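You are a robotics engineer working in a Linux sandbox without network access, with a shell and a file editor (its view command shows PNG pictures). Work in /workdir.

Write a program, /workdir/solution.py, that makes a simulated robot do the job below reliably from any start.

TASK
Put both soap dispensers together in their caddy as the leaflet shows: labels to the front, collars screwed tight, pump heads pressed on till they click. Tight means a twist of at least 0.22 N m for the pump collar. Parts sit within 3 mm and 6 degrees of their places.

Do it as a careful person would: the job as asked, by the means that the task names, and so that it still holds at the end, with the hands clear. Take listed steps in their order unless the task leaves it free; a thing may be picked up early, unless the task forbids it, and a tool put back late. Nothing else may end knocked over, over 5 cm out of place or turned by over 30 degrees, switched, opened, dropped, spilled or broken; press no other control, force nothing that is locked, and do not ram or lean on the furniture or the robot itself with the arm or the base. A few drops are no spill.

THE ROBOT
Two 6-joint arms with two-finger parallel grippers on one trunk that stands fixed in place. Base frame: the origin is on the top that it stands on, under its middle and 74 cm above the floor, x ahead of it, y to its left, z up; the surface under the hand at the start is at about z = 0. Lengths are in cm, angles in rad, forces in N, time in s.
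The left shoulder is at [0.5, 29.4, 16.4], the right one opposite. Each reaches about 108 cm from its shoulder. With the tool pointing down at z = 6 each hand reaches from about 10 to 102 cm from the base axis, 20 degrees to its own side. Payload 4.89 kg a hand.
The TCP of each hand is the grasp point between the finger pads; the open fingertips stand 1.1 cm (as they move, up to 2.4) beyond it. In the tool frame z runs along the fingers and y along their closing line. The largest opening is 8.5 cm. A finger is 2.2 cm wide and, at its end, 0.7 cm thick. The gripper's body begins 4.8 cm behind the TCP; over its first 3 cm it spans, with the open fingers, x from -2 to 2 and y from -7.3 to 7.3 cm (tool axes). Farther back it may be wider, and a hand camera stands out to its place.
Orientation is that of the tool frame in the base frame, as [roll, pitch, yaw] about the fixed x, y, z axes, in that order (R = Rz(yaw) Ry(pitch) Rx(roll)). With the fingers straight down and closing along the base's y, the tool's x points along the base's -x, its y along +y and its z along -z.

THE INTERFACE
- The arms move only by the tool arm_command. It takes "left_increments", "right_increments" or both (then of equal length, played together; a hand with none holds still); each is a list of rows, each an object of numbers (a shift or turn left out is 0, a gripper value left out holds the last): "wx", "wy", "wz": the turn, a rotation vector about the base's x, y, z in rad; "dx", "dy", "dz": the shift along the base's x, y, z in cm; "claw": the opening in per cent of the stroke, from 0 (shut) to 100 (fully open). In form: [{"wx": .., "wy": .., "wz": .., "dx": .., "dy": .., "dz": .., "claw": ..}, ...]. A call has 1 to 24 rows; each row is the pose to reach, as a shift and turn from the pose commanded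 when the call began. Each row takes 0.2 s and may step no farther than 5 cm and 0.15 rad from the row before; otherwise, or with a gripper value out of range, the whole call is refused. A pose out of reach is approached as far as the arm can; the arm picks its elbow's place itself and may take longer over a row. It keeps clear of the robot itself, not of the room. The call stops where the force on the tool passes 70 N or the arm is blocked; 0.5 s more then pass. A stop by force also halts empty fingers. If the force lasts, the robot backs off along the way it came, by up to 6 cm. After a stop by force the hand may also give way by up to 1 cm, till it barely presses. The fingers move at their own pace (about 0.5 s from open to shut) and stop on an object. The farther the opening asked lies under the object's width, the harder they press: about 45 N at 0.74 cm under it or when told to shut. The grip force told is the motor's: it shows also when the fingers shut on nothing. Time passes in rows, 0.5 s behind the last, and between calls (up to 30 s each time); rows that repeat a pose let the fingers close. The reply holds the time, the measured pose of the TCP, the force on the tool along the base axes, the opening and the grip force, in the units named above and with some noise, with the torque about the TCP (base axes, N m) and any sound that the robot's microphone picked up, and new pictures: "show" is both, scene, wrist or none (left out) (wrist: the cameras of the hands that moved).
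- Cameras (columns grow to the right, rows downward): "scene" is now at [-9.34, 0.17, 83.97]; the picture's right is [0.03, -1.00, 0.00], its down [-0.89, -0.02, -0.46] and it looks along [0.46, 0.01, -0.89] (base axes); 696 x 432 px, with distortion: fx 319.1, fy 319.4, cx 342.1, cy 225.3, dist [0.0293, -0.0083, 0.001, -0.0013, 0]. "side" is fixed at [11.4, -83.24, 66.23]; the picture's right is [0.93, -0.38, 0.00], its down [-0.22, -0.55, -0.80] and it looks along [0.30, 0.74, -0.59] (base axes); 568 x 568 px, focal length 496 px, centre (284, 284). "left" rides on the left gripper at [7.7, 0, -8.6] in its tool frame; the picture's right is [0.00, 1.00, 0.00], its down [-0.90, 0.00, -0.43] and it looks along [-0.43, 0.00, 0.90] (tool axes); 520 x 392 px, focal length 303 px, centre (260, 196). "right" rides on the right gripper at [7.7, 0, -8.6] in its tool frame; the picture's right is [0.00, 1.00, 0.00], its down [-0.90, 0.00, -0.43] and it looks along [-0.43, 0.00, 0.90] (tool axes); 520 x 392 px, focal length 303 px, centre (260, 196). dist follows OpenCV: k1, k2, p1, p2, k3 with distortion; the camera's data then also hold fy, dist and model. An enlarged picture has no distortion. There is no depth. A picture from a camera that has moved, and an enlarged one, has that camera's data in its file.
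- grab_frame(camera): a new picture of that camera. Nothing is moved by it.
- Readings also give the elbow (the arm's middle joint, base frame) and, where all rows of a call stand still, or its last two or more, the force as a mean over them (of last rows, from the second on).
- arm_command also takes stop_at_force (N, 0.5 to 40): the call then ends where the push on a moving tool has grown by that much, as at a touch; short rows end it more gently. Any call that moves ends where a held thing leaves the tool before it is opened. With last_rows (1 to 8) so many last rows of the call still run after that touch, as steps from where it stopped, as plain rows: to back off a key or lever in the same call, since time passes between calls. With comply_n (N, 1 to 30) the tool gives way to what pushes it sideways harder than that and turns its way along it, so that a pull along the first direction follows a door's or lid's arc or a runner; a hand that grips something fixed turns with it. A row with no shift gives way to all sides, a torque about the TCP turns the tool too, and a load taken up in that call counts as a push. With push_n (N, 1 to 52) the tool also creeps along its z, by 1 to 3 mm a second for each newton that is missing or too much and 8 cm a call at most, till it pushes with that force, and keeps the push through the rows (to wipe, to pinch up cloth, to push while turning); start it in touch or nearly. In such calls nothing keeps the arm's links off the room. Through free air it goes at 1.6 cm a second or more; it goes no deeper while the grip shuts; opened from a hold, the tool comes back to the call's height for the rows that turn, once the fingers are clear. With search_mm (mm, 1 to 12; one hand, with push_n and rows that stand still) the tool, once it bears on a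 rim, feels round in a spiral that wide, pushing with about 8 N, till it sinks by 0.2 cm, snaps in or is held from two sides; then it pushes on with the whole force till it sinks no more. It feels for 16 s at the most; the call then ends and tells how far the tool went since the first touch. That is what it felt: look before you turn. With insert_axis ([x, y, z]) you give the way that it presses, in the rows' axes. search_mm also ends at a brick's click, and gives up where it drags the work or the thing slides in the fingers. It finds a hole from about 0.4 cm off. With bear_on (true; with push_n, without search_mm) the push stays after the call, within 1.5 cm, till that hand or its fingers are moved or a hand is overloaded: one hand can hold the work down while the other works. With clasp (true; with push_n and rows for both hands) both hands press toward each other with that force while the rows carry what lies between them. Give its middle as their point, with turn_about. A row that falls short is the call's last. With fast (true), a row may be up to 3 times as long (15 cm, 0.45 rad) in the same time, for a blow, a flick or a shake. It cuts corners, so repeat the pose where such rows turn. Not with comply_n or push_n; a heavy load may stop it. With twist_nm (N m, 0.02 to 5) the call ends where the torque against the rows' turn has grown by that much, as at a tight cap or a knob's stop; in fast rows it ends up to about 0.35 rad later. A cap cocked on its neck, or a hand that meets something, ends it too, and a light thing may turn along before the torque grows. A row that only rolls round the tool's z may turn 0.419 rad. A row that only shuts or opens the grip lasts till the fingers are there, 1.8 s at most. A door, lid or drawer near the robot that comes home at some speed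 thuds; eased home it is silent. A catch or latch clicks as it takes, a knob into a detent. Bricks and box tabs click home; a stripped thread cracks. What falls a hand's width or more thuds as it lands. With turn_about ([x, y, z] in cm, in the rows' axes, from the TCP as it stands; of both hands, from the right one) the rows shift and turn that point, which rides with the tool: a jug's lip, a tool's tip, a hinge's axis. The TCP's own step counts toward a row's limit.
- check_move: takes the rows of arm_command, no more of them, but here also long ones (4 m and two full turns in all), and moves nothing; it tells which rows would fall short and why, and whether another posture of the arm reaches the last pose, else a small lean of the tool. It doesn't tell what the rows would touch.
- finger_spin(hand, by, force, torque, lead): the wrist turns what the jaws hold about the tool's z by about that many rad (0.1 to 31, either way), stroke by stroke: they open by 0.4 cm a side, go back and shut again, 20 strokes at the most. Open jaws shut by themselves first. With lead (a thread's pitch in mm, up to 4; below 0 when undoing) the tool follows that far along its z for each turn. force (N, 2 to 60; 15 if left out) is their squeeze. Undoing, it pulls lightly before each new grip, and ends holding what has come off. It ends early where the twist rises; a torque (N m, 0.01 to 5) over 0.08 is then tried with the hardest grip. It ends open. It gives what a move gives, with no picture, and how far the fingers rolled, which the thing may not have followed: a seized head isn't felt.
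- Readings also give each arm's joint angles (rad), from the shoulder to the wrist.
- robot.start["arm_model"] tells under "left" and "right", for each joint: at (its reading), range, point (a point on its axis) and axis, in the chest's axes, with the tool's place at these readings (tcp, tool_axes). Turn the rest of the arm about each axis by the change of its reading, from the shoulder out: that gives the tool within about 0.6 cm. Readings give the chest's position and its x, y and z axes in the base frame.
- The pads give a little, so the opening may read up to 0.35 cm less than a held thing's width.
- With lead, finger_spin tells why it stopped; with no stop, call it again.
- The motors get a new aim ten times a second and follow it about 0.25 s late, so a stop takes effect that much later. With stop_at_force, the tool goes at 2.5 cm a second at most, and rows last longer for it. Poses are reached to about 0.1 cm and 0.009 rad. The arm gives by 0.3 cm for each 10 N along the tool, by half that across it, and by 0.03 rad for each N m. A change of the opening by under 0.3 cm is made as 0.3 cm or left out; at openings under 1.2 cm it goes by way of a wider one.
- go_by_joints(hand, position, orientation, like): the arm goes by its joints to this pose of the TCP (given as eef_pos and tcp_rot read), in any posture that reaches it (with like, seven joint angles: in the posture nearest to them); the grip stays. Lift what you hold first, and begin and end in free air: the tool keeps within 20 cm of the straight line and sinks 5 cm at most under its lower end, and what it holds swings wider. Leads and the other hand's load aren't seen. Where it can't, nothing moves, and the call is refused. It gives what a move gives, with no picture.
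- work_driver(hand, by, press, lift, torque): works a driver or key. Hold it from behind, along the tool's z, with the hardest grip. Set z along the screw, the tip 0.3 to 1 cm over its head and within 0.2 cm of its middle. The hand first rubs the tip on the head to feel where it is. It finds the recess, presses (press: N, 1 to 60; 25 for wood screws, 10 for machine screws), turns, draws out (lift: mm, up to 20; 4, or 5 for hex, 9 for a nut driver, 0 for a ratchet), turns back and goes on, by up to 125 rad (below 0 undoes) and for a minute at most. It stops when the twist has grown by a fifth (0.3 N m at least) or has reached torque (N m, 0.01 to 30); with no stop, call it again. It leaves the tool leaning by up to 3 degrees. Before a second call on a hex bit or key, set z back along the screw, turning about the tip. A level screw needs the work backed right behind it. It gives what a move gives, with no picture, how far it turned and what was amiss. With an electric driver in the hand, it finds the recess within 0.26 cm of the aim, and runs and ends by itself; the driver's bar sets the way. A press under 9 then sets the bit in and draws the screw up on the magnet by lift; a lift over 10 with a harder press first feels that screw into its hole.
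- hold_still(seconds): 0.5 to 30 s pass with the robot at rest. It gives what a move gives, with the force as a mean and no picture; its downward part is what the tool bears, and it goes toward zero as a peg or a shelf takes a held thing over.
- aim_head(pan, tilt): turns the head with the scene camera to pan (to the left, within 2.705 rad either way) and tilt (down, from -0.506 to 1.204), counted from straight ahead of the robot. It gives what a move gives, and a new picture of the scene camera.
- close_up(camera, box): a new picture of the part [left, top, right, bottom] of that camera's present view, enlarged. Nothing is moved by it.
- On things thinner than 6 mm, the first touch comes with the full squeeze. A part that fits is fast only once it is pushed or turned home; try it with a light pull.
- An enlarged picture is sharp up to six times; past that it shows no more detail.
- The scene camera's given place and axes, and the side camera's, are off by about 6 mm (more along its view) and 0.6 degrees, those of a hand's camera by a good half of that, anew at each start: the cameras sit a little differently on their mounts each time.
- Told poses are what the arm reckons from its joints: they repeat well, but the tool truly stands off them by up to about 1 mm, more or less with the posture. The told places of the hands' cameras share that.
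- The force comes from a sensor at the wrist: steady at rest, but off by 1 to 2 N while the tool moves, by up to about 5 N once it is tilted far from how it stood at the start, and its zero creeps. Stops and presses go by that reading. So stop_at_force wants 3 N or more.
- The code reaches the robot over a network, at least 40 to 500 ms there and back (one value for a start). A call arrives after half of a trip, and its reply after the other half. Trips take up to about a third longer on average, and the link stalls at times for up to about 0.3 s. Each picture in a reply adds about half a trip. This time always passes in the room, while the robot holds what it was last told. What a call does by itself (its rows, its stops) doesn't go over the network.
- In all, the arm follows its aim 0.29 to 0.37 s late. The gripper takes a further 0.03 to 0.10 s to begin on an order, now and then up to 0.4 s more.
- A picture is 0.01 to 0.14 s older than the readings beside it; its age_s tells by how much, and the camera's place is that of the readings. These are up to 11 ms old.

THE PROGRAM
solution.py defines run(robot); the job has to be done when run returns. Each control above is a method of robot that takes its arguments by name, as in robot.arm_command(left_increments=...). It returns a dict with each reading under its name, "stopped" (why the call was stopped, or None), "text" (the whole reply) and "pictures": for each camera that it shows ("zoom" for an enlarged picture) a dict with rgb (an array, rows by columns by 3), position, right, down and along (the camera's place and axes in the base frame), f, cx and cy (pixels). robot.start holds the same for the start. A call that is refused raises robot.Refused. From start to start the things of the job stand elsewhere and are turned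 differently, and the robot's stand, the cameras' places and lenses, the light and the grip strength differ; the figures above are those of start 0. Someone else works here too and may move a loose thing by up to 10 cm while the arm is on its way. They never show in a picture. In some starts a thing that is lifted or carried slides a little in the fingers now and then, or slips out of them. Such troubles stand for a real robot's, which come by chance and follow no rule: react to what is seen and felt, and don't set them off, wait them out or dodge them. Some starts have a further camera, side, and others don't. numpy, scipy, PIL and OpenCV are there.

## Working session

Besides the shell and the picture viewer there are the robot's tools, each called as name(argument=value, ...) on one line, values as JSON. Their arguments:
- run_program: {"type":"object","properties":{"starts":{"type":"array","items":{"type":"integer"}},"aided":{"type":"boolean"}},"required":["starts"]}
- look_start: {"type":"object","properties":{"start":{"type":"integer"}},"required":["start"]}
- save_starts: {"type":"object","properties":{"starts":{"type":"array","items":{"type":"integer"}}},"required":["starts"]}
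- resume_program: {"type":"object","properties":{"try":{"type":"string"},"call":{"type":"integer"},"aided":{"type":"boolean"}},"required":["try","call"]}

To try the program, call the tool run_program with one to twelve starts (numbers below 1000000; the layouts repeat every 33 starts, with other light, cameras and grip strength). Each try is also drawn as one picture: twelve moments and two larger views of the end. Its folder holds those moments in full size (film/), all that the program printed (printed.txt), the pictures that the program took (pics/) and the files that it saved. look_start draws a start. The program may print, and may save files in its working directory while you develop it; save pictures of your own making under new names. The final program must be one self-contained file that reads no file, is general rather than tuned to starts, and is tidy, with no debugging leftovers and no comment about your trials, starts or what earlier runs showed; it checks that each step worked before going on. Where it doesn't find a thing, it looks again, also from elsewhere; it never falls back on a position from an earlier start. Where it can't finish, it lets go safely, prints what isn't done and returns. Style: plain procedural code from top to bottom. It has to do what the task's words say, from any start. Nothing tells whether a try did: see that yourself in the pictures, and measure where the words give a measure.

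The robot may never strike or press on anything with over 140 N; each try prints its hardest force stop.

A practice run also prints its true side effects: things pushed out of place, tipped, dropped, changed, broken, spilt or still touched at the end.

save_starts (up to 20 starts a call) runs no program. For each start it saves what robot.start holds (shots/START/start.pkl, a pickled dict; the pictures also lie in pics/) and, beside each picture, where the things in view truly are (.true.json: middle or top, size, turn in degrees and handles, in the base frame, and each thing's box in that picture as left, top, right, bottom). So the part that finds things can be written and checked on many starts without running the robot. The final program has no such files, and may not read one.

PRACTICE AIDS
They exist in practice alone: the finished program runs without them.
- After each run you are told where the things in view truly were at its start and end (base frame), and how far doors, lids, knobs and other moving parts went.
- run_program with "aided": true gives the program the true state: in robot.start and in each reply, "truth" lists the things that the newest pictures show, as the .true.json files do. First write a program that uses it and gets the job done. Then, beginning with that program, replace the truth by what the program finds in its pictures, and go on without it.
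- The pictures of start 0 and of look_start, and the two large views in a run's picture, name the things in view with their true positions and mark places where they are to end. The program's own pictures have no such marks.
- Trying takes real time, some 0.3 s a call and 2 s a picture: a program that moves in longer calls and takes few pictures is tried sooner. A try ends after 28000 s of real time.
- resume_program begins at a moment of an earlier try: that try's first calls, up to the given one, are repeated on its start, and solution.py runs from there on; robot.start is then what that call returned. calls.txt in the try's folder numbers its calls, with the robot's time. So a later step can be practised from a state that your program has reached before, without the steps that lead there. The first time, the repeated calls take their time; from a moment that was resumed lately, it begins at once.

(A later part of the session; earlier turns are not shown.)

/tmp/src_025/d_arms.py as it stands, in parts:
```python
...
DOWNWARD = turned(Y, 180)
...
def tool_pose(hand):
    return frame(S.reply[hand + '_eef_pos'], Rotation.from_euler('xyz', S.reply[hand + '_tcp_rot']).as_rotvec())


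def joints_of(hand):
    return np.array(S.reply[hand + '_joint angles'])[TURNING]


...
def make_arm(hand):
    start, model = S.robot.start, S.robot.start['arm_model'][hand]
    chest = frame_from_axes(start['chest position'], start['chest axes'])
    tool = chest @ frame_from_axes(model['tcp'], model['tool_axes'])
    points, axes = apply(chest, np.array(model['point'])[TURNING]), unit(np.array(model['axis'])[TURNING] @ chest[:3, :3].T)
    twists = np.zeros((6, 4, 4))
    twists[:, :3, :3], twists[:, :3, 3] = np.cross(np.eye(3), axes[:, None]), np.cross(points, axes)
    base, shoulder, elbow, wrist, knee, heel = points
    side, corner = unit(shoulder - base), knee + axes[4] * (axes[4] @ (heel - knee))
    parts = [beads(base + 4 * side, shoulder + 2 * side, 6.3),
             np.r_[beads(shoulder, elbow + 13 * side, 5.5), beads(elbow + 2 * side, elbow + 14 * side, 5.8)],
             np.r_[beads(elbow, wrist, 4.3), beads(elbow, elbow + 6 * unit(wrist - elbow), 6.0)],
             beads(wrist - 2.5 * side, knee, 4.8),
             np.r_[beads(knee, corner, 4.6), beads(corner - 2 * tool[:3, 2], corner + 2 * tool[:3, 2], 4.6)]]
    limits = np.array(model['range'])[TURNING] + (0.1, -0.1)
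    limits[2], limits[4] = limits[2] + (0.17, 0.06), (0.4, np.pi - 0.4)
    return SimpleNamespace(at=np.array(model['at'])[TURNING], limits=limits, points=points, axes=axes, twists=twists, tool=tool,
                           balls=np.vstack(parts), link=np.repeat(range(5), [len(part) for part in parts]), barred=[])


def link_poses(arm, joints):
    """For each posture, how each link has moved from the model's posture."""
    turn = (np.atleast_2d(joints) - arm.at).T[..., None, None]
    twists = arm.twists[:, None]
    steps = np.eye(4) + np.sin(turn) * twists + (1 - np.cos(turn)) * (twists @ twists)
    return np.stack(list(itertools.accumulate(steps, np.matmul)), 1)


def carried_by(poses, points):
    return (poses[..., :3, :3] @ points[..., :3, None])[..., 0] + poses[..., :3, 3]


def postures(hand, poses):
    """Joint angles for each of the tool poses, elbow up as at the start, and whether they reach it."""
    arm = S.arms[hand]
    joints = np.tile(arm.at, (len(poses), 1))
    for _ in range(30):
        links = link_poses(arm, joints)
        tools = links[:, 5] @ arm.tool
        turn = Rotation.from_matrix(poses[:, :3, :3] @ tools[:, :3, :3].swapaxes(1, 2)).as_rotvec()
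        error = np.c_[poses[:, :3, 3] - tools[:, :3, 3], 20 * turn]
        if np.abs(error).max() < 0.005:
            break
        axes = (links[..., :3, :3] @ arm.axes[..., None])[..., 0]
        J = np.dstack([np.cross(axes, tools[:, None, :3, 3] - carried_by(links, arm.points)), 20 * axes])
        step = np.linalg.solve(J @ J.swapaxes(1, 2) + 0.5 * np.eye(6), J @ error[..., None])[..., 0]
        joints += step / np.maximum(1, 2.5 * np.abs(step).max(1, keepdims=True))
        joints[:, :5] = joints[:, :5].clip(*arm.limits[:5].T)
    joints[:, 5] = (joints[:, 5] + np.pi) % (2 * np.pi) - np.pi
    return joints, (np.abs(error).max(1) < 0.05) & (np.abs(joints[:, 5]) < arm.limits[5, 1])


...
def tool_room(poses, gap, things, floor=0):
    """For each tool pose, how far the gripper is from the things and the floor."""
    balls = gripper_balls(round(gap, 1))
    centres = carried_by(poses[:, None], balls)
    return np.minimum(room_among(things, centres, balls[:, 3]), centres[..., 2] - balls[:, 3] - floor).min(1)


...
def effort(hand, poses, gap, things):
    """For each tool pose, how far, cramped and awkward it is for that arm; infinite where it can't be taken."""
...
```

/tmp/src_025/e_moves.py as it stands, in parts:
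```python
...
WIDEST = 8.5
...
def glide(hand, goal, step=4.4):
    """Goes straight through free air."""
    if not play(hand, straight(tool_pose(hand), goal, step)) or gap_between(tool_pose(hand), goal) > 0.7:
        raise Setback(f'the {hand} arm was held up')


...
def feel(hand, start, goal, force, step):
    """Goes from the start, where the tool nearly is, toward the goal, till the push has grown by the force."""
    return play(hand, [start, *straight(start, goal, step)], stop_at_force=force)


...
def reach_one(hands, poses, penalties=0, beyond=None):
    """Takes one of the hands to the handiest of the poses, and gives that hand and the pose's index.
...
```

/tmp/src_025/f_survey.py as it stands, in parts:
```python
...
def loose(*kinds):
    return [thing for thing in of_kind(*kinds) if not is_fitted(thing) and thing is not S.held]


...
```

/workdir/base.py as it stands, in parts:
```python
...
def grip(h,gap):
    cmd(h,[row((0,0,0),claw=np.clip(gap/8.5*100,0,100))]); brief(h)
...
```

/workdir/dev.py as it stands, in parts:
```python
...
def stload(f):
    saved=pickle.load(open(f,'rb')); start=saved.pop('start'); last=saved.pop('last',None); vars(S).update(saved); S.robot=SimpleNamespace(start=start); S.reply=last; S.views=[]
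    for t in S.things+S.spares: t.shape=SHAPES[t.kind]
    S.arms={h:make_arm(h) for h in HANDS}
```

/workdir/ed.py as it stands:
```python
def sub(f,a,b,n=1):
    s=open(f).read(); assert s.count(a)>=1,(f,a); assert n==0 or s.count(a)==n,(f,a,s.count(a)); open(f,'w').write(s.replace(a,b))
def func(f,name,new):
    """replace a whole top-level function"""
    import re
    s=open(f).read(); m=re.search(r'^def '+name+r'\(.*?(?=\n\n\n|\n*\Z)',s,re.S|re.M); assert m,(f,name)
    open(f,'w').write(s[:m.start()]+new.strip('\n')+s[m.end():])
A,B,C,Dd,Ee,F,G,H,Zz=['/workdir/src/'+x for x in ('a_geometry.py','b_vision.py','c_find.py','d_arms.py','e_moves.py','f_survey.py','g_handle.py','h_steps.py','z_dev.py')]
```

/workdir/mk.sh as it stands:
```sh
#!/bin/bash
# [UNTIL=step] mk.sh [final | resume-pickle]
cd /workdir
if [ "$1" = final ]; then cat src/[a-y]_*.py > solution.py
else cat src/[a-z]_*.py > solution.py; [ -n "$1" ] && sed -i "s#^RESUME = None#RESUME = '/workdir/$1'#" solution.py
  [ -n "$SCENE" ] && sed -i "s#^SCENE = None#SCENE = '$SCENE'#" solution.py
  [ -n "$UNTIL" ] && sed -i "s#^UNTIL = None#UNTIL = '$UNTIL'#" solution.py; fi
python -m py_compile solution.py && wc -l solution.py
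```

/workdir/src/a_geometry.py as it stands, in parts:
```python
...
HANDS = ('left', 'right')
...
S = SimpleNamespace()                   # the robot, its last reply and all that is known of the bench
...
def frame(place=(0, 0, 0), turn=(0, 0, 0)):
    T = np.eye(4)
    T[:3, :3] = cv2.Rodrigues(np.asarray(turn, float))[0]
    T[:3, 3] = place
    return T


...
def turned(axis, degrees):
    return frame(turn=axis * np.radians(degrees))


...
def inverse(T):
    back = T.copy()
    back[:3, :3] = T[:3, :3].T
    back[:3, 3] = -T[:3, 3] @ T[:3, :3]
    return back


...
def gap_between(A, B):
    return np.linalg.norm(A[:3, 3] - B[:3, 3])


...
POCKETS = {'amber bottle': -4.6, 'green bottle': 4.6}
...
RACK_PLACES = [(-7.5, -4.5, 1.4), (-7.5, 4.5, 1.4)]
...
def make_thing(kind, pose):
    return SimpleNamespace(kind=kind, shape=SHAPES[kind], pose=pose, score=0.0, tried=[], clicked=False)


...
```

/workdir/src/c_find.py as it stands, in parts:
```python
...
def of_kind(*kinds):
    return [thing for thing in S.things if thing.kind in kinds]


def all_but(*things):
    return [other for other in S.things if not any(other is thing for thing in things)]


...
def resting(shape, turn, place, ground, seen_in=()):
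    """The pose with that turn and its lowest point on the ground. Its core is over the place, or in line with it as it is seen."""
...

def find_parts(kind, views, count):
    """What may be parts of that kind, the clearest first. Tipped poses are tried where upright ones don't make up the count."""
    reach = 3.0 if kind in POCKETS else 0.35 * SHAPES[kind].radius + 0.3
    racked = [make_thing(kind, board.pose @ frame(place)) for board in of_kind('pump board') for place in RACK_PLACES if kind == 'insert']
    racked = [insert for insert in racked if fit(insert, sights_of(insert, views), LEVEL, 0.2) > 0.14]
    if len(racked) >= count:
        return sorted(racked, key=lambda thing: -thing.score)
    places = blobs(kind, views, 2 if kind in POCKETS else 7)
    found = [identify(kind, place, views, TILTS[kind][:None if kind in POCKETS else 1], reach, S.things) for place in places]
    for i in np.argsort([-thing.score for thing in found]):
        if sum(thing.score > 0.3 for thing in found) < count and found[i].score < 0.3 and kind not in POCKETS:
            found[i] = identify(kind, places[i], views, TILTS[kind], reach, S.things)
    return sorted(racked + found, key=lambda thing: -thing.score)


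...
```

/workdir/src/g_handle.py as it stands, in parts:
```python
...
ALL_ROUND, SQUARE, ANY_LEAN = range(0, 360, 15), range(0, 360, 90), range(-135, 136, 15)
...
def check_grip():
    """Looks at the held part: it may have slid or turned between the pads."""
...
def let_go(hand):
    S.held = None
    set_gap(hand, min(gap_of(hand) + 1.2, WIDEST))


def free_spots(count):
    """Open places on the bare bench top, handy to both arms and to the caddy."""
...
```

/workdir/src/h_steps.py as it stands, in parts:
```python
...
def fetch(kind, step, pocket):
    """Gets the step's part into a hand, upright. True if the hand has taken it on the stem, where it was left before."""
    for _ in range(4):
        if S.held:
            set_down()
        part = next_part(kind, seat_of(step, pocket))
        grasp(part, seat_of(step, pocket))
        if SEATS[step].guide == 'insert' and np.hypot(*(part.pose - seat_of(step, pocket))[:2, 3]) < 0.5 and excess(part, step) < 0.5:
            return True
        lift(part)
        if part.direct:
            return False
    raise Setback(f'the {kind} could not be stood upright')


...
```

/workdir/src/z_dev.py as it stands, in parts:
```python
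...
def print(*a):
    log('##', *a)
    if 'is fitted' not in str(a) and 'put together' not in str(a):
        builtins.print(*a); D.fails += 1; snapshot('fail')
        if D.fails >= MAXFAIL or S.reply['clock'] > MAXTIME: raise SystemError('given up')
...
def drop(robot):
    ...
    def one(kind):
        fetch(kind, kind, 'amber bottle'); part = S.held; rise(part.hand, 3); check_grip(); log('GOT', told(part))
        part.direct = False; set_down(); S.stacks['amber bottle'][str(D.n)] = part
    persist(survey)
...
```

```bash
cd /workdir && export OPENBLAS_NUM_THREADS=1 && cp -r src /tmp/src_before_ik && python - <<'E'
import sys; sys.path.insert(0,'/workdir')
from ed import *
sub(Dd,"""points=points, axes=axes, twists=twists, tool=tool,
                           balls""","""points=points, axes=axes, twists=twists, tool=tool,
                           corner=corner, balls""")
func(Dd,'link_poses','''
def joint_turn(arm, joint, angles):
    """The motions that turning one joint of the model's posture by each of the angles makes."""
    twist, angles = arm.twists[joint], angles[:, None, None]
    return np.eye(4) + np.sin(angles) * twist + (1 - np.cos(angles)) * (twist @ twist)


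def link_poses(arm, joints):
    """For each posture, how each link has moved from the model's posture."""
    steps = [joint_turn(arm, joint, angles) for joint, angles in enumerate((np.atleast_2d(joints) - arm.at).T)]
    return np.stack(list(itertools.accumulate(steps, np.matmul)), 1)
''')
func(Dd,'postures','''
def turn_toward(axis, a, b):
    """The angles about the axis that turn the vectors a toward the vectors b."""
    return np.arctan2(np.cross(a, b) @ axis, (a * b).sum(-1) - (a @ axis) * (b @ axis))


def turn_till(axis, a, b, products):
    """The angles about the axis that give a, which is square to it, these dot products with b.
    Of the two solutions, the one is taken that is 0 in the first row."""
    middle = turn_toward(axis, a, b) + 0 * products
    cosine = products / (np.linalg.norm(a) * np.linalg.norm(np.cross(b, axis), axis=-1) + 1e-9)
    return middle - np.sign(middle[0]) * np.arccos(cosine.clip(-1, 1))


def postures(hand, poses):
    """Joint angles for each of the tool poses, with the arm bent as at the start, and whether they reach it."""
    arm = S.arms[hand]
    (base, shoulder, elbow, wrist, *_), (pan, lift, bend, pitch, yaw, roll) = arm.points, arm.axes
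    motion, turns = np.r_[arm.tool[None], poses] @ inverse(arm.tool), np.zeros((6, len(poses) + 1))
    turns[0] = turn_till(pan, lift, carried_by(motion, arm.corner) - base, (arm.corner - base) @ lift)
    motion = joint_turn(arm, 0, -turns[0]) @ motion
    turns[4] = turn_till(yaw, roll, lift, motion[:, :3, :3] @ roll @ lift)
    turns[5] = turn_toward(roll, lift @ motion[:, :3, :3], lift @ joint_turn(arm, 4, turns[4])[:, :3, :3])
    motion = motion @ joint_turn(arm, 5, -turns[5]) @ joint_turn(arm, 4, -turns[4])
    forearm, upper, span = (np.cross(lift, v) for v in (wrist - elbow, shoulder - elbow, carried_by(motion, wrist) - shoulder))
    turns[2] = turn_till(bend, forearm, upper, (forearm @ forearm + upper @ upper - (span ** 2).sum(1)) / 2)
    turns[1] = turn_toward(lift, carried_by(joint_turn(arm, 2, turns[2]), wrist) - shoulder, carried_by(motion, wrist) - shoulder)
    turns[3] = turn_toward(pitch, yaw, (joint_turn(arm, 2, -turns[2]) @ joint_turn(arm, 1, -turns[1]) @ motion)[:, :3, :3] @ yaw)
    low, high = arm.limits.T
    joints = (arm.at + turns.T[1:] - (low + high) / 2 + np.pi) % (2 * np.pi) + (low + high) / 2 - np.pi
    misses = np.abs(link_poses(arm, joints)[:, 5] @ arm.tool - poses).max((1, 2))
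    return joints, (misses < 0.1) & ((low < joints) & (joints < high)).all(1)
''')
E
cat > /tmp/x.py <<'E'
import sys; sys.path.insert(0,'/workdir')
from dev import *
import dev,re
old={}; old.update(vars(dev)); src=open('/tmp/src_before_ik/d_arms.py').read(); exec(re.search(r'^def postures\(.*?(?=\n\n\n)',src,re.S|re.M).group(),old)
np.set_printoptions(precision=4)
rng=np.random.default_rng(0)
for f in (sorted(glob.glob('runs/027_start282/fail/*'))[-1],sorted(glob.glob('runs/027_start285/fail/*'))[-1],sorted(glob.glob('runs/026_start240/st/*'))[-1]):
  stload(f)
  for h in HANDS:
    a=S.arms[h]; J=rng.uniform(*a.limits.T,(3000,6)); J[:,0]*=.4; J[:,1]=rng.uniform(-.8,1.2,3000); P=link_poses(a,J)[:,5]@a.tool
    keep=(P[:,2,3]>0)&(P[:,0,3]>10)&(P[:,2,2]<.2); P,J=P[keep],J[keep]
    t0=time.time(); j,r=postures(h,P); t1=time.time(); jo,ro=old['postures'](h,P); t2=time.time()
    miss=np.abs(link_poses(a,j)[:,5]@a.tool-P).max((1,2))
    print(h,len(P),'new',r.sum(),(np.abs(j-J).max(1)<.02).sum(),'miss',np.percentile(miss[r],[50,100]),'old',ro.sum(),(np.abs(jo-J).max(1)<.02).sum(),'only old',(ro&~r).sum(),round(t1-t0,3),round(t2-t1,3), postures(h,tool_pose(h)[None])[0][0]-joints_of(h))
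E
python /tmp/x.py
```

```text
left 1344 new 1331 1309 miss [0.0002 0.0008] old 1329 1307 only old 7 0.011 0.427 [-0.0003 -0.0004  0.001   0.0013 -0.0003 -0.001 ]
right 1328 new 1317 1299 miss [0.001  0.0036] old 1303 1283 only old 6 0.015 0.674 [ 0.0007 -0.0004  0.0014  0.0011  0.0014 -0.0001]
left 1306 new 1288 1273 miss [0.0025 0.0098] old 1281 1265 only old 8 0.015 0.68 [-0.001   0.0003  0.0008  0.0003 -0.0012  0.0004]
right 1331 new 1316 1297 miss [0.0002 0.0009] old 1309 1290 only old 5 0.015 0.693 [ 0.0016 -0.0006  0.0003 -0.0001  0.0008  0.001 ]
left 1332 new 1323 1303 miss [0.0012 0.0043] old 1314 1292 only old 4 0.014 0.672 [ 0.0003  0.0008 -0.0005 -0.0002 -0.0009 -0.0003]
right 1316 new 1310 1298 miss [0.0012 0.0044] old 1295 1275 only old 2 0.009 0.432 [-0.0001  0.0016 -0.0004 -0.0013 -0.0007  0.0004]
```

```bash
cd /workdir && export OPENBLAS_NUM_THREADS=1 && python - <<'E'
import sys; sys.path.insert(0,'/workdir')
from ed import *
func(G,'set_down','''
def bench_places(part):
    """Tool poses that put the held part on the bench top, as near to upright as the hand can turn it, and their costs.
    A bottle that wouldn't stand is laid flat, so that it can be taken from the side of its neck."""
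    hand, axis, others = part.hand, part.grip[:3, 2], all_but(part)
    upright = np.degrees(np.arctan2(axis[0], -axis[2]))
    tilts = {max(0, abs(upright) - lean) for lean in (90, 75, 60, 45)}
    if part.kind in (*POCKETS, 'insert'):
        tilts = {90 if tilt > 10 or part.kind == 'insert' else tilt for tilt in tilts}
    places = list(itertools.product(enumerate(free_spots(14)), range(0, 360, 30)))
    goals, costs = [], []
    for tilt in tilts:
        leaning = turned(Y, upright - np.copysign(tilt, upright)) @ DOWNWARD @ part.grip
        poses = [resting(part.shape, turned(Z, heading) @ leaning, spot, 0) for (_, spot), heading in places] @ inverse(part.grip)
        short = max(0, 0.2 - tool_room(poses[:1], part.gap, [])[0])
        poses = frame((short + 0.3) * Z) @ poses
        cost = tilt / 5 + 20 * short + np.array([rank / 4 for (rank, _), _ in places])
        cost += (effort(hand, poses, WIDEST, others) + effort(hand, poses @ frame(-6 * Z), WIDEST, others)) / 2
        if tilt == 90:
            regrips = poses @ turned(Y, np.copysign(40, upright) - upright) @ frame(-4 * Z)
            cost += np.min([effort(hand, regrips @ turned(Z, spin), WIDEST, others) for spin in (0, 180)], axis=0).clip(0, 30)
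        goals, costs = [*goals, *poses], [*costs, *cost]
    return np.array(goals), np.array(costs)


def rack_places(insert):
    """Tool poses that hang the held insert into the hole of the rack that is farthest from the other insert, and their costs."""
    hole = max(rack_poses(), key=lambda pose: sum(gap_between(pose, other.pose) for other in loose('insert')))
    goals = np.array([hole @ turned(Z, spin) @ inverse(insert.grip) for spin in ALL_ROUND])
    return goals, effort(insert.hand, goals, WIDEST, all_but(insert, *of_kind('pump board')))


def set_down():
    """Puts the held part on a free place; an insert that is held by its stem goes into the rack."""
    part, hand = S.held, S.held.hand
    check_grip()
    (goals, costs), height = (rack_places(part), 12.5) if part.kind == 'insert' and part.direct else (bench_places(part), 3)
    goal = goals[reach_one([hand], frame(height * Z) @ goals, penalties=costs, beyond=goals)[1]]
    feel(hand, frame(height * Z) @ goal, frame(-0.4 * Z) @ goal, 4, 0.25)
    let_go(hand)
    glide(hand, tool_pose(hand) @ frame(-6 * Z), 2.5)
''')
sub(C,"""def find_parts(kind, views, count):""","""def rack_poses():
    return [board.pose @ frame(place) for board in of_kind('pump board') for place in RACK_PLACES]


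def find_parts(kind, views, count):""")
sub(C,"""[make_thing(kind, board.pose @ frame(place)) for board in of_kind('pump board') for place in RACK_PLACES if kind == 'insert']""","""[make_thing(kind, pose) for pose in rack_poses() if kind == 'insert']""")
sub(Zz,"part.direct = False; set_down()","set_down()")
E
./mk.sh; grep -n "A part still in hand" -A1 src/h_steps.py
```

```text
1902 solution.py
201:    A part still in hand gets one more try with that grip; an insert, which would roll away, is not put down at all."""
202-    step, pocket = open_jobs()[0]
```

run_program(starts=[326,328,306,322,327,308,311,314,321,297,302,323], aided=true)

```text
start 326: the program ran to its end; ended at 289 s after 192 calls; force stops 0; side effects: none; picture: runs/028_start326/film.png
truly, at the start (base frame, cm): soap caddy middle [36.2, -2.1, 1.8], turned -78.0 degrees; hand soap bottle middle [40.6, 30.9, 6.7], turned -93.0 degrees; neck seal middle [33.9, 41.3, 0.4], turned 38.0 degrees; pump insert middle [43.5, -20.5, 8.1], turned -90.0 degrees; stem sleeve middle [15.4, -3.1, 0.6], turned -60.0 degrees; dish soap bottle middle [19.5, 11.9, 5.7], turned -56.0 degrees; neck seal middle [18.4, 22.6, 0.4], turned -46.0 degrees; pump insert middle [43.5, -29.5, 8.1], turned -90.0 degrees; stem sleeve middle [46.5, -40.4, 0.6], turned 3.0 degrees; pump collar middle [28.0, -17.0, 2.0], turned -90.0 degrees; pump head middle [34.6, -20.5, 2.1], turned -90.0 degrees; pump collar middle [28.0, -33.0, 2.0], turned -90.0 degrees; pump head middle [34.6, -29.5, 2.1], turned -90.0 degrees; leaflet middle [59.0, -2.4, 13.3], turned -90.0 degrees; bottle board middle [35.0, 24.0, 0.7], turned -90.0 degrees; napkin middle [37.2, -53.3, 2.7], its own corners [[41.1, -53.1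, 0.6], [45.0, -59.4, 2.5], [28.7, -66.2, 0.7], [29.4, -41.4, 4.4]], 36% lying open
truly, at the end (base frame, cm): soap caddy middle [36.2, -2.1, 1.8], turned -78.0 degrees; hand soap bottle middle [35.2, 2.5, 6.5], turned -77.0 degrees; neck seal middle [37.2, -6.5, 11.9], turned -39.0 degrees; pump insert middle [43.5, -20.5, 8.1], turned -90.0 degrees; stem sleeve middle [15.4, -3.1, 0.6], turned -60.0 degrees; dish soap bottle middle [37.2, -6.5, 6.5], turned -77.0 degrees; neck seal middle [19.1, 18.4, 0.4], turned 78.0 degrees; pump insert middle [43.5, -29.5, 8.1], turned -90.0 degrees; stem sleeve middle [46.5, -40.4, 0.6], turned 3.0 degrees; pump collar middle [28.0, -17.0, 2.0], turned -90.0 degrees; pump head middle [34.6, -20.5, 2.1], turned -90.0 degrees; pump collar middle [28.0, -33.0, 2.0], turned -90.0 degrees; pump head middle [34.6, -29.5, 2.1], turned -90.0 degrees; bottle board middle [35.0, 24.0, 0.7], turned -90.0 degrees; leaflet middle [59.0, -2.4, 13.3], turned -90.0 degrees; napkin middle [37.2, -53.3, 2.7], its own corners [[41.1, -53.1, 0.6], [45.0, -59.4, 2.5], [28.7, -66.2, 0.7], [29.4, -41.4, 4.4]], 36% lying open
229 s: the seal slipped out of the fingers
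272 s: the seal cannot be reached
279 s: the seal cannot be reached
288 s: the seal cannot be reached

start 328: the program ran to its end; ended at 898 s after 449 calls; force stops 0; side effects: none; picture: runs/028_start328/film.png
truly, at the start (base frame, cm): soap caddy middle [33.4, 5.6, 1.8], turned -92.0 degrees; hand soap bottle middle [41.2, 35.5, 6.7], turned -74.0 degrees; neck seal middle [42.5, 12.1, 0.4], turned -40.0 degrees; pump insert middle [42.6, -16.3, 8.1], turned -97.0 degrees; stem sleeve middle [45.8, -1.1, 0.6], turned 96.0 degrees; dish soap bottle middle [20.5, 22.9, 5.7], turned -163.0 degrees; neck seal middle [40.4, 20.3, 1.4], turned 22.0 degrees; pump insert middle [41.6, -25.2, 8.1], turned -97.0 degrees; stem sleeve middle [24.7, -3.2, 0.6], turned 46.0 degrees; pump collar middle [27.6, -11.1, 2.0], turned -97.0 degrees; pump head middle [33.9, -15.3, 2.1], turned -97.0 degrees; pump collar middle [25.8, -27.0, 2.0], turned -97.0 degrees; pump head middle [32.8, -24.2, 2.1], turned -97.0 degrees; leaflet middle [58.4, 5.1, 13.3], turned -89.0 degrees; napkin middle [37.3, -48.3, 2.7], its own corners [[41.1, -48.1, 0.6], [45.0, -54.4, 2.5], [28.7, -61.2, 0.7], [29.4, -36.4, 4.4]], 36% lying open; linen basket middle [37.0, -50.5, 3.3], turned -90.0 degrees
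truly, at the end (base frame, cm): soap caddy middle [33.4, 5.6, 1.8], turned -92.0 degrees; hand soap bottle middle [33.5, 10.2, 6.5], turned -94.0 degrees; neck seal middle [33.5, 10.2, 11.9], turned -38.0 degrees; pump insert middle [33.2, 1.0, 9.0], turned -100.0 degrees; stem sleeve middle [33.5, 10.3, 13.4], turned 106.0 degrees; dish soap bottle middle [33.2, 1.0, 6.5], turned -94.0 degrees; neck seal middle [33.2, 1.0, 11.9], turned -6.0 degrees; pump insert middle [33.5, 10.2, 9.0], turned -59.0 degrees; stem sleeve middle [33.2, 1.0, 13.4], turned 48.0 degrees; pump collar middle [33.5, 10.2, 11.8], turned -103.0 degrees; pump head middle [31.8, 1.1, 15.7], turned -93.0 degrees; pump collar middle [33.2, 1.0, 11.8], turned -78.0 degrees; pump head middle [32.1, 10.3, 15.7], turned -93.0 degrees; napkin middle [37.3, -48.3, 2.7], its own corners [[41.1, -48.1, 0.6], [45.0, -54.4, 2.5], [28.7, -61.2, 0.7], [29.4, -36.4, 4.4]], 36% lying open; linen basket middle [37.0, -50.5, 3.3], turned -90.0 degrees
180 s: the green bottle does not sit as it should

start 306: the program ran to its end; ended at 868 s after 444 calls; force stops 0; side effects: none; picture: runs/028_start306/film.png
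truly, at the start (base frame, cm): soap caddy middle [33.4, 0.4, 1.8], turned -83.0 degrees; hand soap bottle middle [22.7, 41.9, 2.7], turned 16.0 degrees; neck seal middle [20.6, 20.2, 0.4], turned -2.0 degrees; pump insert middle [43.5, -20.5, 8.1], turned -90.0 degrees; stem sleeve middle [22.2, -15.8, 0.6], turned -17.0 degrees; dish soap bottle middle [34.8, 20.1, 6.7], turned 9.0 degrees; neck seal middle [54.0, 26.4, 0.4], turned 83.0 degrees; pump insert middle [43.5, -29.5, 8.1], turned -90.0 degrees; stem sleeve middle [21.9, -5.1, 0.6], turned 57.0 degrees; pump collar middle [29.5, -15.8, 2.0], turned -14.0 degrees; pump head middle [34.7, -20.5, 2.1], turned -90.0 degrees; pump collar middle [28.0, -33.0, 2.0], turned -90.0 degrees; pump head middle [34.7, -29.5, 2.1], turned -90.0 degrees; leaflet middle [59.4, 0.5, 13.3], turned -87.0 degrees; bottle board middle [35.0, 24.0, 0.7], turned -90.0 degrees; pump board middle [36.0, -25.0, 5.7], turned -90.0 degrees
truly, at the end (base frame, cm): soap caddy middle [33.2, 0.5, 1.8], turned -83.0 degrees; hand soap bottle middle [32.7, 5.1, 6.5], turned -86.0 degrees; neck seal middle [33.7, -4.1, 11.9], turned -30.0 degrees; pump insert middle [33.7, -4.1, 9.0], turned -88.0 degrees; stem sleeve middle [32.6, 5.0, 13.4], turned 3.0 degrees; dish soap bottle middle [33.8, -4.1, 6.5], turned -85.0 degrees; pump insert middle [32.6, 5.1, 9.0], turned -56.0 degrees; stem sleeve middle [33.8, -4.1, 13.4], turned 46.0 degrees; pump collar middle [32.7, 5.1, 11.8], turned -12.0 degrees; pump head middle [32.4, -4.3, 15.7], turned -84.0 degrees; pump collar middle [33.8, -4.1, 11.8], turned -87.0 degrees; pump head middle [31.3, 4.9, 15.6], turned -84.0 degrees; napkin middle [37.3, -53.3, 2.7], its own corners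 [[41.1, -53.1, 0.6], [45.0, -59.4, 2.5], [28.7, -66.2, 0.7], [29.4, -41.4, 4.4]], 36% lying open; linen basket middle [37.0, -55.5, 3.3], turned -90.0 degrees

start 322: the program ran to its end; ended at 758 s after 380 calls; force stops 0; side effects: none; picture: runs/028_start322/film.png
truly, at the start (base frame, cm): soap caddy middle [36.6, 2.0, 1.8], turned -93.0 degrees; hand soap bottle middle [36.3, 36.4, 6.7], turned 123.0 degrees; neck seal middle [31.3, 20.9, 1.4], turned -83.0 degrees; pump insert middle [43.5, -15.5, 8.1], turned -90.0 degrees; stem sleeve middle [39.0, -30.6, 1.6], turned 15.0 degrees; dish soap bottle middle [18.8, 28.6, 5.7], turned 92.0 degrees; neck seal middle [27.0, 12.0, 0.4], turned -148.0 degrees; pump insert middle [43.5, -24.5, 8.1], turned -90.0 degrees; stem sleeve middle [53.1, -25.2, 0.6], turned 10.0 degrees; pump collar middle [26.2, -12.2, 2.0], turned -67.0 degrees; pump head middle [34.7, -15.5, 2.1], turned -90.0 degrees; pump collar middle [28.0, -28.0, 2.0], turned -90.0 degrees; pump head middle [34.7, -24.5, 2.1], turned -90.0 degrees; leaflet middle [57.0, 5.0, 13.3], turned -90.0 degrees; napkin middle [37.3, -48.3, 2.7], its own corners [[41.1, -48.1, 0.6], [45.0, -54.4, 2.5], [28.7, -61.2, 0.7], [29.4, -36.4, 4.4]], 36% lying open; linen basket middle [37.0, -50.5, 3.3], turned -90.0 degrees
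truly, at the end (base frame, cm): soap caddy middle [36.7, 2.1, 1.8], turned -93.0 degrees; hand soap bottle middle [36.9, 6.7, 6.5], turned -95.0 degrees; neck seal middle [37.0, 6.6, 11.9], turned -101.0 degrees; pump insert middle [36.4, -2.5, 9.0], turned -86.0 degrees; stem sleeve middle [37.0, 6.6, 13.4], turned 57.0 degrees; dish soap bottle middle [36.4, -2.5, 6.5], turned -95.0 degrees; neck seal middle [36.4, -2.5, 11.9], turned -157.0 degrees; pump insert middle [36.9, 6.6, 9.0], turned -79.0 degrees; stem sleeve middle [36.4, -2.6, 13.4], turned 29.0 degrees; pump collar middle [36.4, -2.5, 11.8], turned 126.0 degrees; pump head middle [35.1, -2.4, 15.7], turned -94.0 degrees; pump collar middle [36.9, 6.7, 11.8], turned -63.0 degrees; pump head middle [35.6, 6.7, 15.7], turned -95.0 degrees; napkin middle [37.3, -48.3, 2.7], its own corners [[41.1, -48.1, 0.6], [45.0, -54.4, 2.5], [28.7, -61.2, 0.7], [29.4, -36.4, 4.4]], 36% lying open; linen basket middle [37.0, -50.5, 3.3], turned -90.0 degrees

start 327: the program ran to its end; ended at 895 s after 375 calls; force stops 0; side effects: none; picture: runs/028_start327/film.png
truly, at the start (base frame, cm): soap caddy middle [36.0, 5.3, 1.8], turned -65.0 degrees; hand soap bottle middle [19.2, 29.1, 5.7], turned 1.0 degrees; neck seal middle [22.9, 11.9, 0.4], turned 150.0 degrees; pump insert middle [43.5, -15.5, 8.1], turned -90.0 degrees; stem sleeve middle [39.7, -28.7, 1.6], turned 56.0 degrees; dish soap bottle middle [44.6, 40.7, 6.3], turned 136.0 degrees; neck seal middle [40.8, 23.1, 1.4], turned 88.0 degrees; pump insert middle [43.5, -24.5, 8.1], turned -90.0 degrees; stem sleeve middle [37.5, -7.8, 0.6], turned 35.0 degrees; pump collar middle [28.0, -12.0, 2.0], turned -90.0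 degrees; pump head middle [34.7, -15.5, 2.1], turned -90.0 degrees; pump collar middle [26.9, -29.6, 2.0], turned -64.0 degrees; pump head middle [34.7, -24.5, 2.1], turned -90.0 degrees; leaflet middle [58.7, 5.1, 13.3], turned -88.0 degrees; bottle board middle [35.5, 28.8, 0.7], turned -90.0 degrees; pump board middle [36.0, -20.0, 5.7], turned -90.0 degrees
truly, at the end (base frame, cm): soap caddy middle [36.0, 5.3, 1.8], turned -65.0 degrees; hand soap bottle middle [34.1, 9.5, 6.5], turned -67.0 degrees; neck seal middle [34.0, 9.5, 11.9], turned 156.0 degrees; pump insert middle [37.9, 1.2, 9.0], turned -80.0 degrees; stem sleeve middle [37.9, 1.2, 13.4], turned 83.0 degrees; dish soap bottle middle [37.9, 1.1, 6.5], turned -67.0 degrees; neck seal middle [37.9, 1.2, 11.9], turned 54.0 degrees; pump insert middle [34.0, 9.6, 9.0], turned -63.0 degrees; stem sleeve middle [34.0, 9.6, 13.4], turned 29.0 degrees; pump collar middle [34.1, 9.5, 11.8], turned 89.0 degrees; pump head middle [32.8, 9.1, 15.7], turned -67.0 degrees; pump collar middle [37.9, 1.1, 11.8], turned -173.0 degrees; pump head middle [36.7, 0.7, 15.7], turned -67.0 degrees; napkin middle [37.3, -48.3, 2.7], its own corners [[41.1, -48.1, 0.6], [45.0, -54.4, 2.5], [28.7, -61.2, 0.7], [29.4, -36.4, 4.4]], 36% lying open; linen basket middle [37.0, -50.5, 3.3], turned -90.0 degrees

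start 308: the program ran to its end; ended at 793 s after 374 calls; force stops 0; side effects: none; picture: runs/028_start308/film.png
truly, at the start (base frame, cm): soap caddy middle [32.4, 18.2, 1.8], turned -88.0 degrees; hand soap bottle middle [32.4, 32.2, 6.4], turned 44.0 degrees; neck seal middle [21.4, 32.8, 0.4], turned -36.0 degrees; pump insert middle [42.4, -0.4, 8.1], turned -89.0 degrees; stem sleeve middle [24.4, 19.1, 0.6], turned -3.0 degrees; dish soap bottle middle [20.4, 45.0, 5.7], turned -12.0 degrees; neck seal middle [38.0, 62.3, 0.4], turned 167.0 degrees; pump insert middle [42.6, -9.4, 8.1], turned -89.0 degrees; stem sleeve middle [19.1, 17.0, 0.6], turned -111.0 degrees; pump collar middle [25.5, 0.9, 2.0], turned -3.0 degrees; pump head middle [34.9, -0.7, 2.1], turned -22.0 degrees; pump collar middle [27.2, -13.2, 2.0], turned -89.0 degrees; pump head middle [33.8, -9.5, 2.1], turned -89.0 degrees; leaflet middle [60.7, 20.1, 13.3], turned -100.0 degrees; bottle board middle [35.0, 44.0, 0.7], turned -90.0 degrees; pump board middle [35.0, -5.0, 5.7], turned -89.0 degrees
truly, at the end (base frame, cm): soap caddy middle [32.4, 18.2, 1.8], turned -88.0 degrees; hand soap bottle middle [32.2, 22.8, 6.5], turned -90.0 degrees; neck seal middle [32.2, 22.8, 11.9], turned -54.0 degrees; pump insert middle [32.6, 13.6, 9.0], turned -80.0 degrees; stem sleeve middle [32.1, 22.8, 13.4], turned 13.0 degrees; dish soap bottle middle [32.5, 13.6, 6.5], turned -90.0 degrees; neck seal middle [32.6, 13.6, 11.9], turned 88.0 degrees; pump insert middle [32.2, 22.8, 9.0], turned -66.0 degrees; stem sleeve middle [32.6, 13.5, 13.4], turned -104.0 degrees; pump collar middle [32.5, 13.6, 11.8], turned -23.0 degrees; pump head middle [30.8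, 22.8, 15.7], turned -89.0 degrees; pump collar middle [32.2, 22.8, 11.8], turned -78.0 degrees; pump head middle [31.3, 13.5, 15.7], turned -89.0 degrees; napkin middle [37.2, -33.3, 2.7], its own corners [[41.1, -33.1, 0.6], [45.0, -39.4, 2.5], [28.7, -46.2, 0.7], [29.4, -21.4, 4.4]], 36% lying open; linen basket middle [37.0, -35.5, 3.3], turned -90.0 degrees; bottle board middle [35.0, 44.0, 0.7], turned -90.0 degrees

start 311: the program ran to its end; ended at 817 s after 426 calls; force stops 0; side effects: none; picture: runs/028_start311/film.png
truly, at the start (base frame, cm): soap caddy middle [35.3, -0.7, 1.8], turned -88.0 degrees; hand soap bottle middle [27.5, 37.3, 5.7], turned -90.0 degrees; neck seal middle [35.2, 18.6, 1.4], turned -40.0 degrees; pump insert middle [42.0, -20.5, 8.1], turned -89.0 degrees; stem sleeve middle [44.0, 6.7, 0.6], turned 98.0 degrees; dish soap bottle middle [18.6, 11.2, 5.7], turned 38.0 degrees; neck seal middle [36.2, 29.9, 1.4], turned -154.0 degrees; pump insert middle [42.1, -29.5, 8.1], turned -89.0 degrees; stem sleeve middle [40.4, -34.1, 1.6], turned 20.0 degrees; pump collar middle [26.5, -17.1, 2.0], turned -89.0 degrees; pump head middle [33.0, -19.6, 2.1], turned 39.0 degrees; pump collar middle [26.6, -33.1, 2.0], turned -89.0 degrees; pump head middle [33.2, -29.6, 2.1], turned -89.0 degrees; leaflet middle [57.5, -1.3, 13.3], turned -90.0 degrees; pump board middle [34.6, -25.1, 5.7], turned -89.0 degrees; napkin middle [37.2, -53.3, 2.7], its own corners [[41.1, -53.1, 0.6], [45.0, -59.4, 2.5], [28.7, -66.2, 0.7], [29.4, -41.4, 4.4]], 36% lying open
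truly, at the end (base frame, cm): soap caddy middle [35.3, -0.7, 1.8], turned -88.0 degrees; hand soap bottle middle [35.2, 3.9, 6.5], turned -90.0 degrees; neck seal middle [35.2, 3.9, 11.9], turned -62.0 degrees; pump insert middle [35.1, 3.9, 9.0], turned -63.0 degrees; stem sleeve middle [35.4, -5.4, 13.4], turned 118.0 degrees; dish soap bottle middle [35.5, -5.3, 6.5], turned -90.0 degrees; neck seal middle [35.5, -5.3, 11.9], turned 156.0 degrees; pump insert middle [35.5, -5.3, 9.0], turned -61.0 degrees; stem sleeve middle [35.2, 3.9, 13.4], turned 66.0 degrees; pump collar middle [35.2, 3.9, 11.8], turned -75.0 degrees; pump head middle [34.1, -5.4, 15.7], turned -89.0 degrees; pump collar middle [35.5, -5.3, 11.8], turned 138.0 degrees; pump head middle [33.8, 3.9, 15.7], turned -90.0 degrees; napkin middle [37.2, -53.3, 2.7], its own corners [[41.1, -53.1, 0.6], [45.0, -59.4, 2.5], [28.7, -66.2, 0.7], [29.4, -41.4, 4.4]], 36% lying open; linen basket middle [37.0, -55.5, 3.3], turned -90.0 degrees
324 s: the fingers missed the collar
333 s: the collar is not where it was seen

start 314: the program ran to its end; ended at 1053 s after 568 calls; force stops 0; side effects: none; picture: runs/028_start314/film.png
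truly, at the start (base frame, cm): soap caddy middle [34.1, 7.7, 1.8], turned -78.0 degrees; hand soap bottle middle [18.6, 27.1, 5.7], turned -96.0 degrees; neck seal middle [25.3, 26.3, 1.4], turned -168.0 degrees; pump insert middle [43.5, -10.5, 8.1], turned -90.0 degrees; stem sleeve middle [58.2, -18.5, 0.6], turned 92.0 degrees; dish soap bottle middle [44.5, 38.8, 6.7], turned -5.0 degrees; neck seal middle [21.9, 13.6, 0.4], turned 114.0 degrees; pump insert middle [43.5, -19.5, 8.1], turned -90.0 degrees; stem sleeve middle [42.7, -5.5, 1.6], turned 55.0 degrees; pump collar middle [26.2, -8.7, 2.0], turned 167.0 degrees; pump head middle [34.6, -10.5, 2.1], turned -90.0 degrees; pump collar middle [26.5, -22.0, 2.0], turned 35.0 degrees; pump head middle [34.6, -19.5, 2.1], turned -90.0 degrees; leaflet middle [60.3, 7.7, 13.3], turned -85.0 degrees; napkin middle [37.2, -43.3, 2.7], its own corners [[41.1, -43.1, 0.6], [45.0, -49.4, 2.5], [28.7, -56.2, 0.7], [29.4, -31.4, 4.4]], 36% lying open; pump board middle [36.0, -15.0, 5.7], turned -90.0 degrees
truly, at the end (base frame, cm): soap caddy middle [34.5, 7.7, 1.8], turned -84.0 degrees; hand soap bottle middle [34.1, 12.3, 6.5], turned -86.0 degrees; neck seal middle [34.1, 12.3, 11.9], turned -177.0 degrees; pump insert middle [35.0, 3.2, 9.0], turned -80.0 degrees; stem sleeve middle [35.0, 3.2, 13.4], turned 125.0 degrees; dish soap bottle middle [35.0, 3.2, 6.5], turned -86.0 degrees; neck seal middle [35.0, 3.2, 11.9], turned 102.0 degrees; pump insert middle [34.1, 12.3, 9.0], turned -56.0 degrees; stem sleeve middle [34.1, 12.3, 13.4], turned 80.0 degrees; pump collar middle [35.0, 3.2, 11.8], turned 146.0 degrees; pump head middle [33.7, 3.0, 15.7], turned -85.0 degrees; pump collar middle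 [34.1, 12.3, 11.8], turned 37.0 degrees; pump head middle [32.7, 12.2, 15.6], turned -86.0 degrees; napkin middle [37.2, -43.3, 2.7], its own corners [[41.1, -43.1, 0.6], [45.0, -49.4, 2.5], [28.7, -56.2, 0.7], [29.4, -31.4, 4.4]], 36% lying open; linen basket middle [37.0, -45.5, 3.3], turned -90.0 degrees
130 s: the amber bottle slipped out of the fingers
242 s: the amber bottle is not where it was seen
538 s: the seal slipped out of the fingers

start 321: the program ran to its end; ended at 882 s after 434 calls; force stops 0; side effects: none; picture: runs/028_start321/film.png
truly, at the start (base frame, cm): soap caddy middle [34.0, -1.7, 1.8], turned -91.0 degrees; hand soap bottle middle [21.0, 16.0, 5.7], turned 2.0 degrees; pump insert middle [41.0, -19.1, 8.1], turned -86.0 degrees; stem sleeve middle [41.6, -6.3, 0.6], turned -66.0 degrees; dish soap bottle middle [21.7, 40.8, 2.7], turned 15.0 degrees; neck seal middle [41.0, 23.5, 1.4], turned 55.0 degrees; pump insert middle [41.6, -28.1, 8.1], turned -86.0 degrees; stem sleeve middle [48.3, -28.2, 0.6], turned -43.0 degrees; pump collar middle [25.3, -16.6, 2.0], turned -86.0 degrees; pump head middle [32.2, -19.7, 2.1], turned -86.0 degrees; pump collar middle [26.3, -32.6, 2.0], turned -86.0 degrees; pump head middle [32.8, -28.7, 2.1], turned -86.0 degrees; leaflet middle [60.8, 0.2, 13.3], turned -88.0 degrees; napkin middle [37.3, -53.3, 2.7], its own corners [[41.1, -53.1, 0.6], [45.0, -59.4, 2.5], [28.7, -66.2, 0.7], [29.4, -41.4, 4.4]], 36% lying open; linen basket middle [37.0, -55.5, 3.3], turned -90.0 degrees; pump board middle [33.8, -24.1, 5.7], turned -86.0 degrees
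truly, at the end (base frame, cm): soap caddy middle [33.7, -1.7, 1.8], turned -96.0 degrees; hand soap bottle middle [34.3, 2.9, 6.5], turned -98.0 degrees; neck seal middle [34.3, 2.9, 11.9], turned -142.0 degrees; pump insert middle [33.3, -6.2, 9.0], turned -71.0 degrees; stem sleeve middle [34.3, 2.9, 13.4], turned -64.0 degrees; dish soap bottle middle [33.3, -6.2, 6.5], turned -98.0 degrees; neck seal middle [33.3, -6.2, 11.9], turned -2.0 degrees; pump insert middle [34.3, 2.9, 9.0], turned -54.0 degrees; stem sleeve middle [33.4, -6.2, 13.4], turned -28.0 degrees; pump collar middle [33.3, -6.2, 11.8], turned -98.0 degrees; pump head middle [33.0, 3.1, 15.7], turned -98.0 degrees; pump collar middle [34.3, 2.9, 11.8], turned -95.0 degrees; pump head middle [32.0, -6.0, 15.7], turned -98.0 degrees; napkin middle [37.3, -53.3, 2.7], its own corners [[41.1, -53.1, 0.6], [45.0, -59.4, 2.5], [28.7, -66.2, 0.7], [29.4, -41.4, 4.4]], 36% lying open; linen basket middle [37.0, -55.5, 3.3], turned -90.0 degrees

start 297: the program ran to its end; ended at 860 s after 470 calls; force stops 0; side effects: none; picture: runs/028_start297/film.png
truly, at the start (base frame, cm): soap caddy middle [31.6, -1.8, 1.8], turned -76.0 degrees; hand soap bottle middle [26.4, 8.6, 5.3], turned 103.0 degrees; neck seal middle [30.4, 34.0, 1.4], turned -135.0 degrees; pump insert middle [43.5, -20.5, 8.1], turned -90.0 degrees; stem sleeve middle [17.2, 4.9, 0.6], turned -58.0 degrees; dish soap bottle middle [43.7, 41.1, 6.1], turned -130.0 degrees; neck seal middle [26.9, 24.2, 1.4], turned 69.0 degrees; pump insert middle [43.5, -29.5, 8.1], turned -90.0 degrees; stem sleeve middle [20.8, -25.7, 0.6], turned 8.0 degrees; pump collar middle [28.0, -17.0, 2.0], turned -90.0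 degrees; pump head middle [34.7, -20.5, 2.1], turned -90.0 degrees; pump collar middle [28.0, -33.0, 2.0], turned -90.0 degrees; pump head middle [34.7, -29.5, 2.1], turned -90.0 degrees; leaflet middle [58.3, 0.0, 13.3], turned -93.0 degrees; pump board middle [36.0, -25.0, 5.7], turned -90.0 degrees; napkin middle [37.3, -53.3, 2.7], its own corners [[41.1, -53.1, 0.6], [45.0, -59.4, 2.5], [28.7, -66.2, 0.7], [29.4, -41.4, 4.4]], 36% lying open
truly, at the end (base frame, cm): soap caddy middle [31.0, -1.9, 1.8], turned -85.0 degrees; hand soap bottle middle [30.7, 2.6, 6.5], turned -87.0 degrees; neck seal middle [30.7, 2.6, 11.9], turned 152.0 degrees; pump insert middle [31.5, -6.5, 9.0], turned -68.0 degrees; stem sleeve middle [30.7, 2.5, 13.4], turned -77.0 degrees; dish soap bottle middle [31.4, -6.5, 6.5], turned -87.0 degrees; neck seal middle [31.5, -6.5, 11.9], turned 27.0 degrees; pump insert middle [30.7, 2.6, 9.0], turned -57.0 degrees; stem sleeve middle [31.4, -6.6, 13.4], turned 19.0 degrees; pump collar middle [31.4, -6.5, 11.8], turned -75.0 degrees; pump head middle [30.1, -6.6, 15.6], turned -87.0 degrees; pump collar middle [30.7, 2.6, 11.8], turned -108.0 degrees; pump head middle [29.3, 2.5, 15.7], turned -86.0 degrees; napkin middle [37.3, -53.3, 2.7], its own corners [[41.1, -53.1, 0.6], [45.0, -59.4, 2.5], [28.7, -66.2, 0.7], [29.4, -41.4, 4.4]], 36% lying open; linen basket middle [37.0, -55.5, 3.3], turned -90.0 degrees
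232 s: the fingers missed the seal
240 s: the seal is not where it was seen
349 s: the insert slipped out of the fingers

start 302: the program ran to its end; ended at 981 s after 472 calls; force stops 0; side effects: none; picture: runs/028_start302/film.png
truly, at the start (base frame, cm): soap caddy middle [32.9, 13.5, 1.8], turned -108.0 degrees; hand soap bottle middle [21.8, 58.2, 2.7], turned 91.0 degrees; neck seal middle [29.0, 40.5, 1.4], turned 88.0 degrees; pump insert middle [43.5, -5.5, 8.1], turned -90.0 degrees; stem sleeve middle [21.0, -18.5, 0.6], turned -82.0 degrees; dish soap bottle middle [19.6, 40.0, 6.1], turned 143.0 degrees; neck seal middle [42.8, 24.6, 0.4], turned -3.0 degrees; pump insert middle [43.5, -14.5, 8.1], turned -90.0 degrees; stem sleeve middle [19.4, 6.7, 0.6], turned 151.0 degrees; pump collar middle [28.0, -2.0, 2.0], turned -90.0 degrees; pump head middle [34.6, -5.5, 2.1], turned -90.0 degrees; pump collar middle [28.0, -18.0, 2.0], turned -90.0 degrees; pump head middle [34.6, -14.5, 2.1], turned -90.0 degrees; leaflet middle [57.8, 14.2, 13.3], turned -92.0 degrees; pump board middle [36.0, -10.0, 5.7], turned -90.0 degrees; bottle board middle [32.8, 40.6, 0.7], turned -83.0 degrees
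truly, at the end (base frame, cm): soap caddy middle [32.6, 13.8, 1.8], turned -105.0 degrees; hand soap bottle middle [33.8, 18.3, 6.5], turned -107.0 degrees; neck seal middle [31.3, 9.4, 11.9], turned 72.0 degrees; pump insert middle [31.3, 9.5, 9.0], turned -73.0 degrees; stem sleeve middle [31.4, 9.5, 13.4], turned -57.0 degrees; dish soap bottle middle [31.4, 9.4, 6.5], turned -108.0 degrees; neck seal middle [33.8, 18.3, 11.9], turned -11.0 degrees; pump insert middle [33.8, 18.2, 9.0], turned -63.0 degrees; stem sleeve middle [33.8, 18.3, 13.4], turned 176.0 degrees; pump collar middle [33.8, 18.3, 11.8], turned 133.0 degrees; pump head middle [30.0, 9.8, 15.7], turned -106.0 degrees; pump collar middle [31.4, 9.4, 11.8], turned -76.0 degrees; pump head middle [32.5, 18.6, 15.7], turned -106.0 degrees; napkin middle [37.2, -38.3, 2.7], its own corners [[41.1, -38.1, 0.6], [45.0, -44.4, 2.5], [28.7, -51.2, 0.7], [29.4, -26.4, 4.4]], 36% lying open; linen basket middle [37.0, -40.5, 3.3], turned -90.0 degrees; bottle board middle [32.8, 40.6, 0.7], turned -83.0 degrees
361 s: the amber bottle does not sit as it should

start 323: the program ran to its end; ended at 724 s after 387 calls; force stops 0; side effects: none; picture: runs/028_start323/film.png
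truly, at the start (base frame, cm): soap caddy middle [31.8, 9.2, 1.8], turned -79.0 degrees; hand soap bottle middle [22.0, 28.4, 6.2], turned -25.0 degrees; neck seal middle [36.3, 56.0, 0.4], turned 81.0 degrees; pump insert middle [43.5, -10.5, 8.1], turned -90.0 degrees; stem sleeve middle [19.8, 3.5, 0.6], turned -172.0 degrees; dish soap bottle middle [45.2, 52.3, 2.7], turned 169.0 degrees; neck seal middle [15.9, 14.3, 0.4], turned 118.0 degrees; pump insert middle [43.5, -19.5, 8.1], turned -90.0 degrees; stem sleeve middle [43.8, -1.1, 0.6], turned 102.0 degrees; pump collar middle [28.0, -7.0, 2.0], turned -90.0 degrees; pump head middle [34.2, -10.1, 2.1], turned -18.0 degrees; pump collar middle [28.0, -23.0, 2.0], turned -90.0 degrees; pump head middle [34.7, -19.5, 2.1], turned -90.0 degrees; leaflet middle [57.0, 10.0, 13.3], turned -90.0 degrees; bottle board middle [35.1, 32.7, 0.7], turned -89.0 degrees; napkin middle [37.3, -43.3, 2.7], its own corners [[41.1, -43.1, 0.6], [45.0, -49.4, 2.5], [28.7, -56.2, 0.7], [29.4, -31.4, 4.4]], 36% lying open
truly, at the end (base frame, cm): soap caddy middle [31.8, 9.2, 1.8], turned -79.0 degrees; hand soap bottle middle [30.9, 13.8, 6.5], turned -81.0 degrees; neck seal middle [32.7, 4.7, 11.9], turned -12.0 degrees; pump insert middle [32.8, 4.7, 9.0], turned -83.0 degrees; stem sleeve middle [31.0, 13.8, 13.4], turned -177.0 degrees; dish soap bottle middle [32.8, 4.7, 6.5], turned -80.0 degrees; neck seal middle [30.9, 13.8, 11.9], turned 129.0 degrees; pump insert middle [31.0, 13.8, 9.0], turned -72.0 degrees; stem sleeve middle [32.7, 4.7, 13.4], turned 113.0 degrees; pump collar middle [32.8, 4.7, 11.8], turned -106.0 degrees; pump head middle [31.4, 4.5, 15.7], turned -80.0 degrees; pump collar middle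 [30.9, 13.8, 11.8], turned -66.0 degrees; pump head middle [29.6, 13.6, 15.6], turned -80.0 degrees; napkin middle [37.3, -43.3, 2.7], its own corners [[41.1, -43.1, 0.6], [45.0, -49.4, 2.5], [28.7, -56.2, 0.7], [29.4, -31.4, 4.4]], 36% lying open; linen basket middle [37.0, -45.5, 3.3], turned -90.0 degrees; bottle board middle [35.1, 32.7, 0.7], turned -89.0 degrees
```

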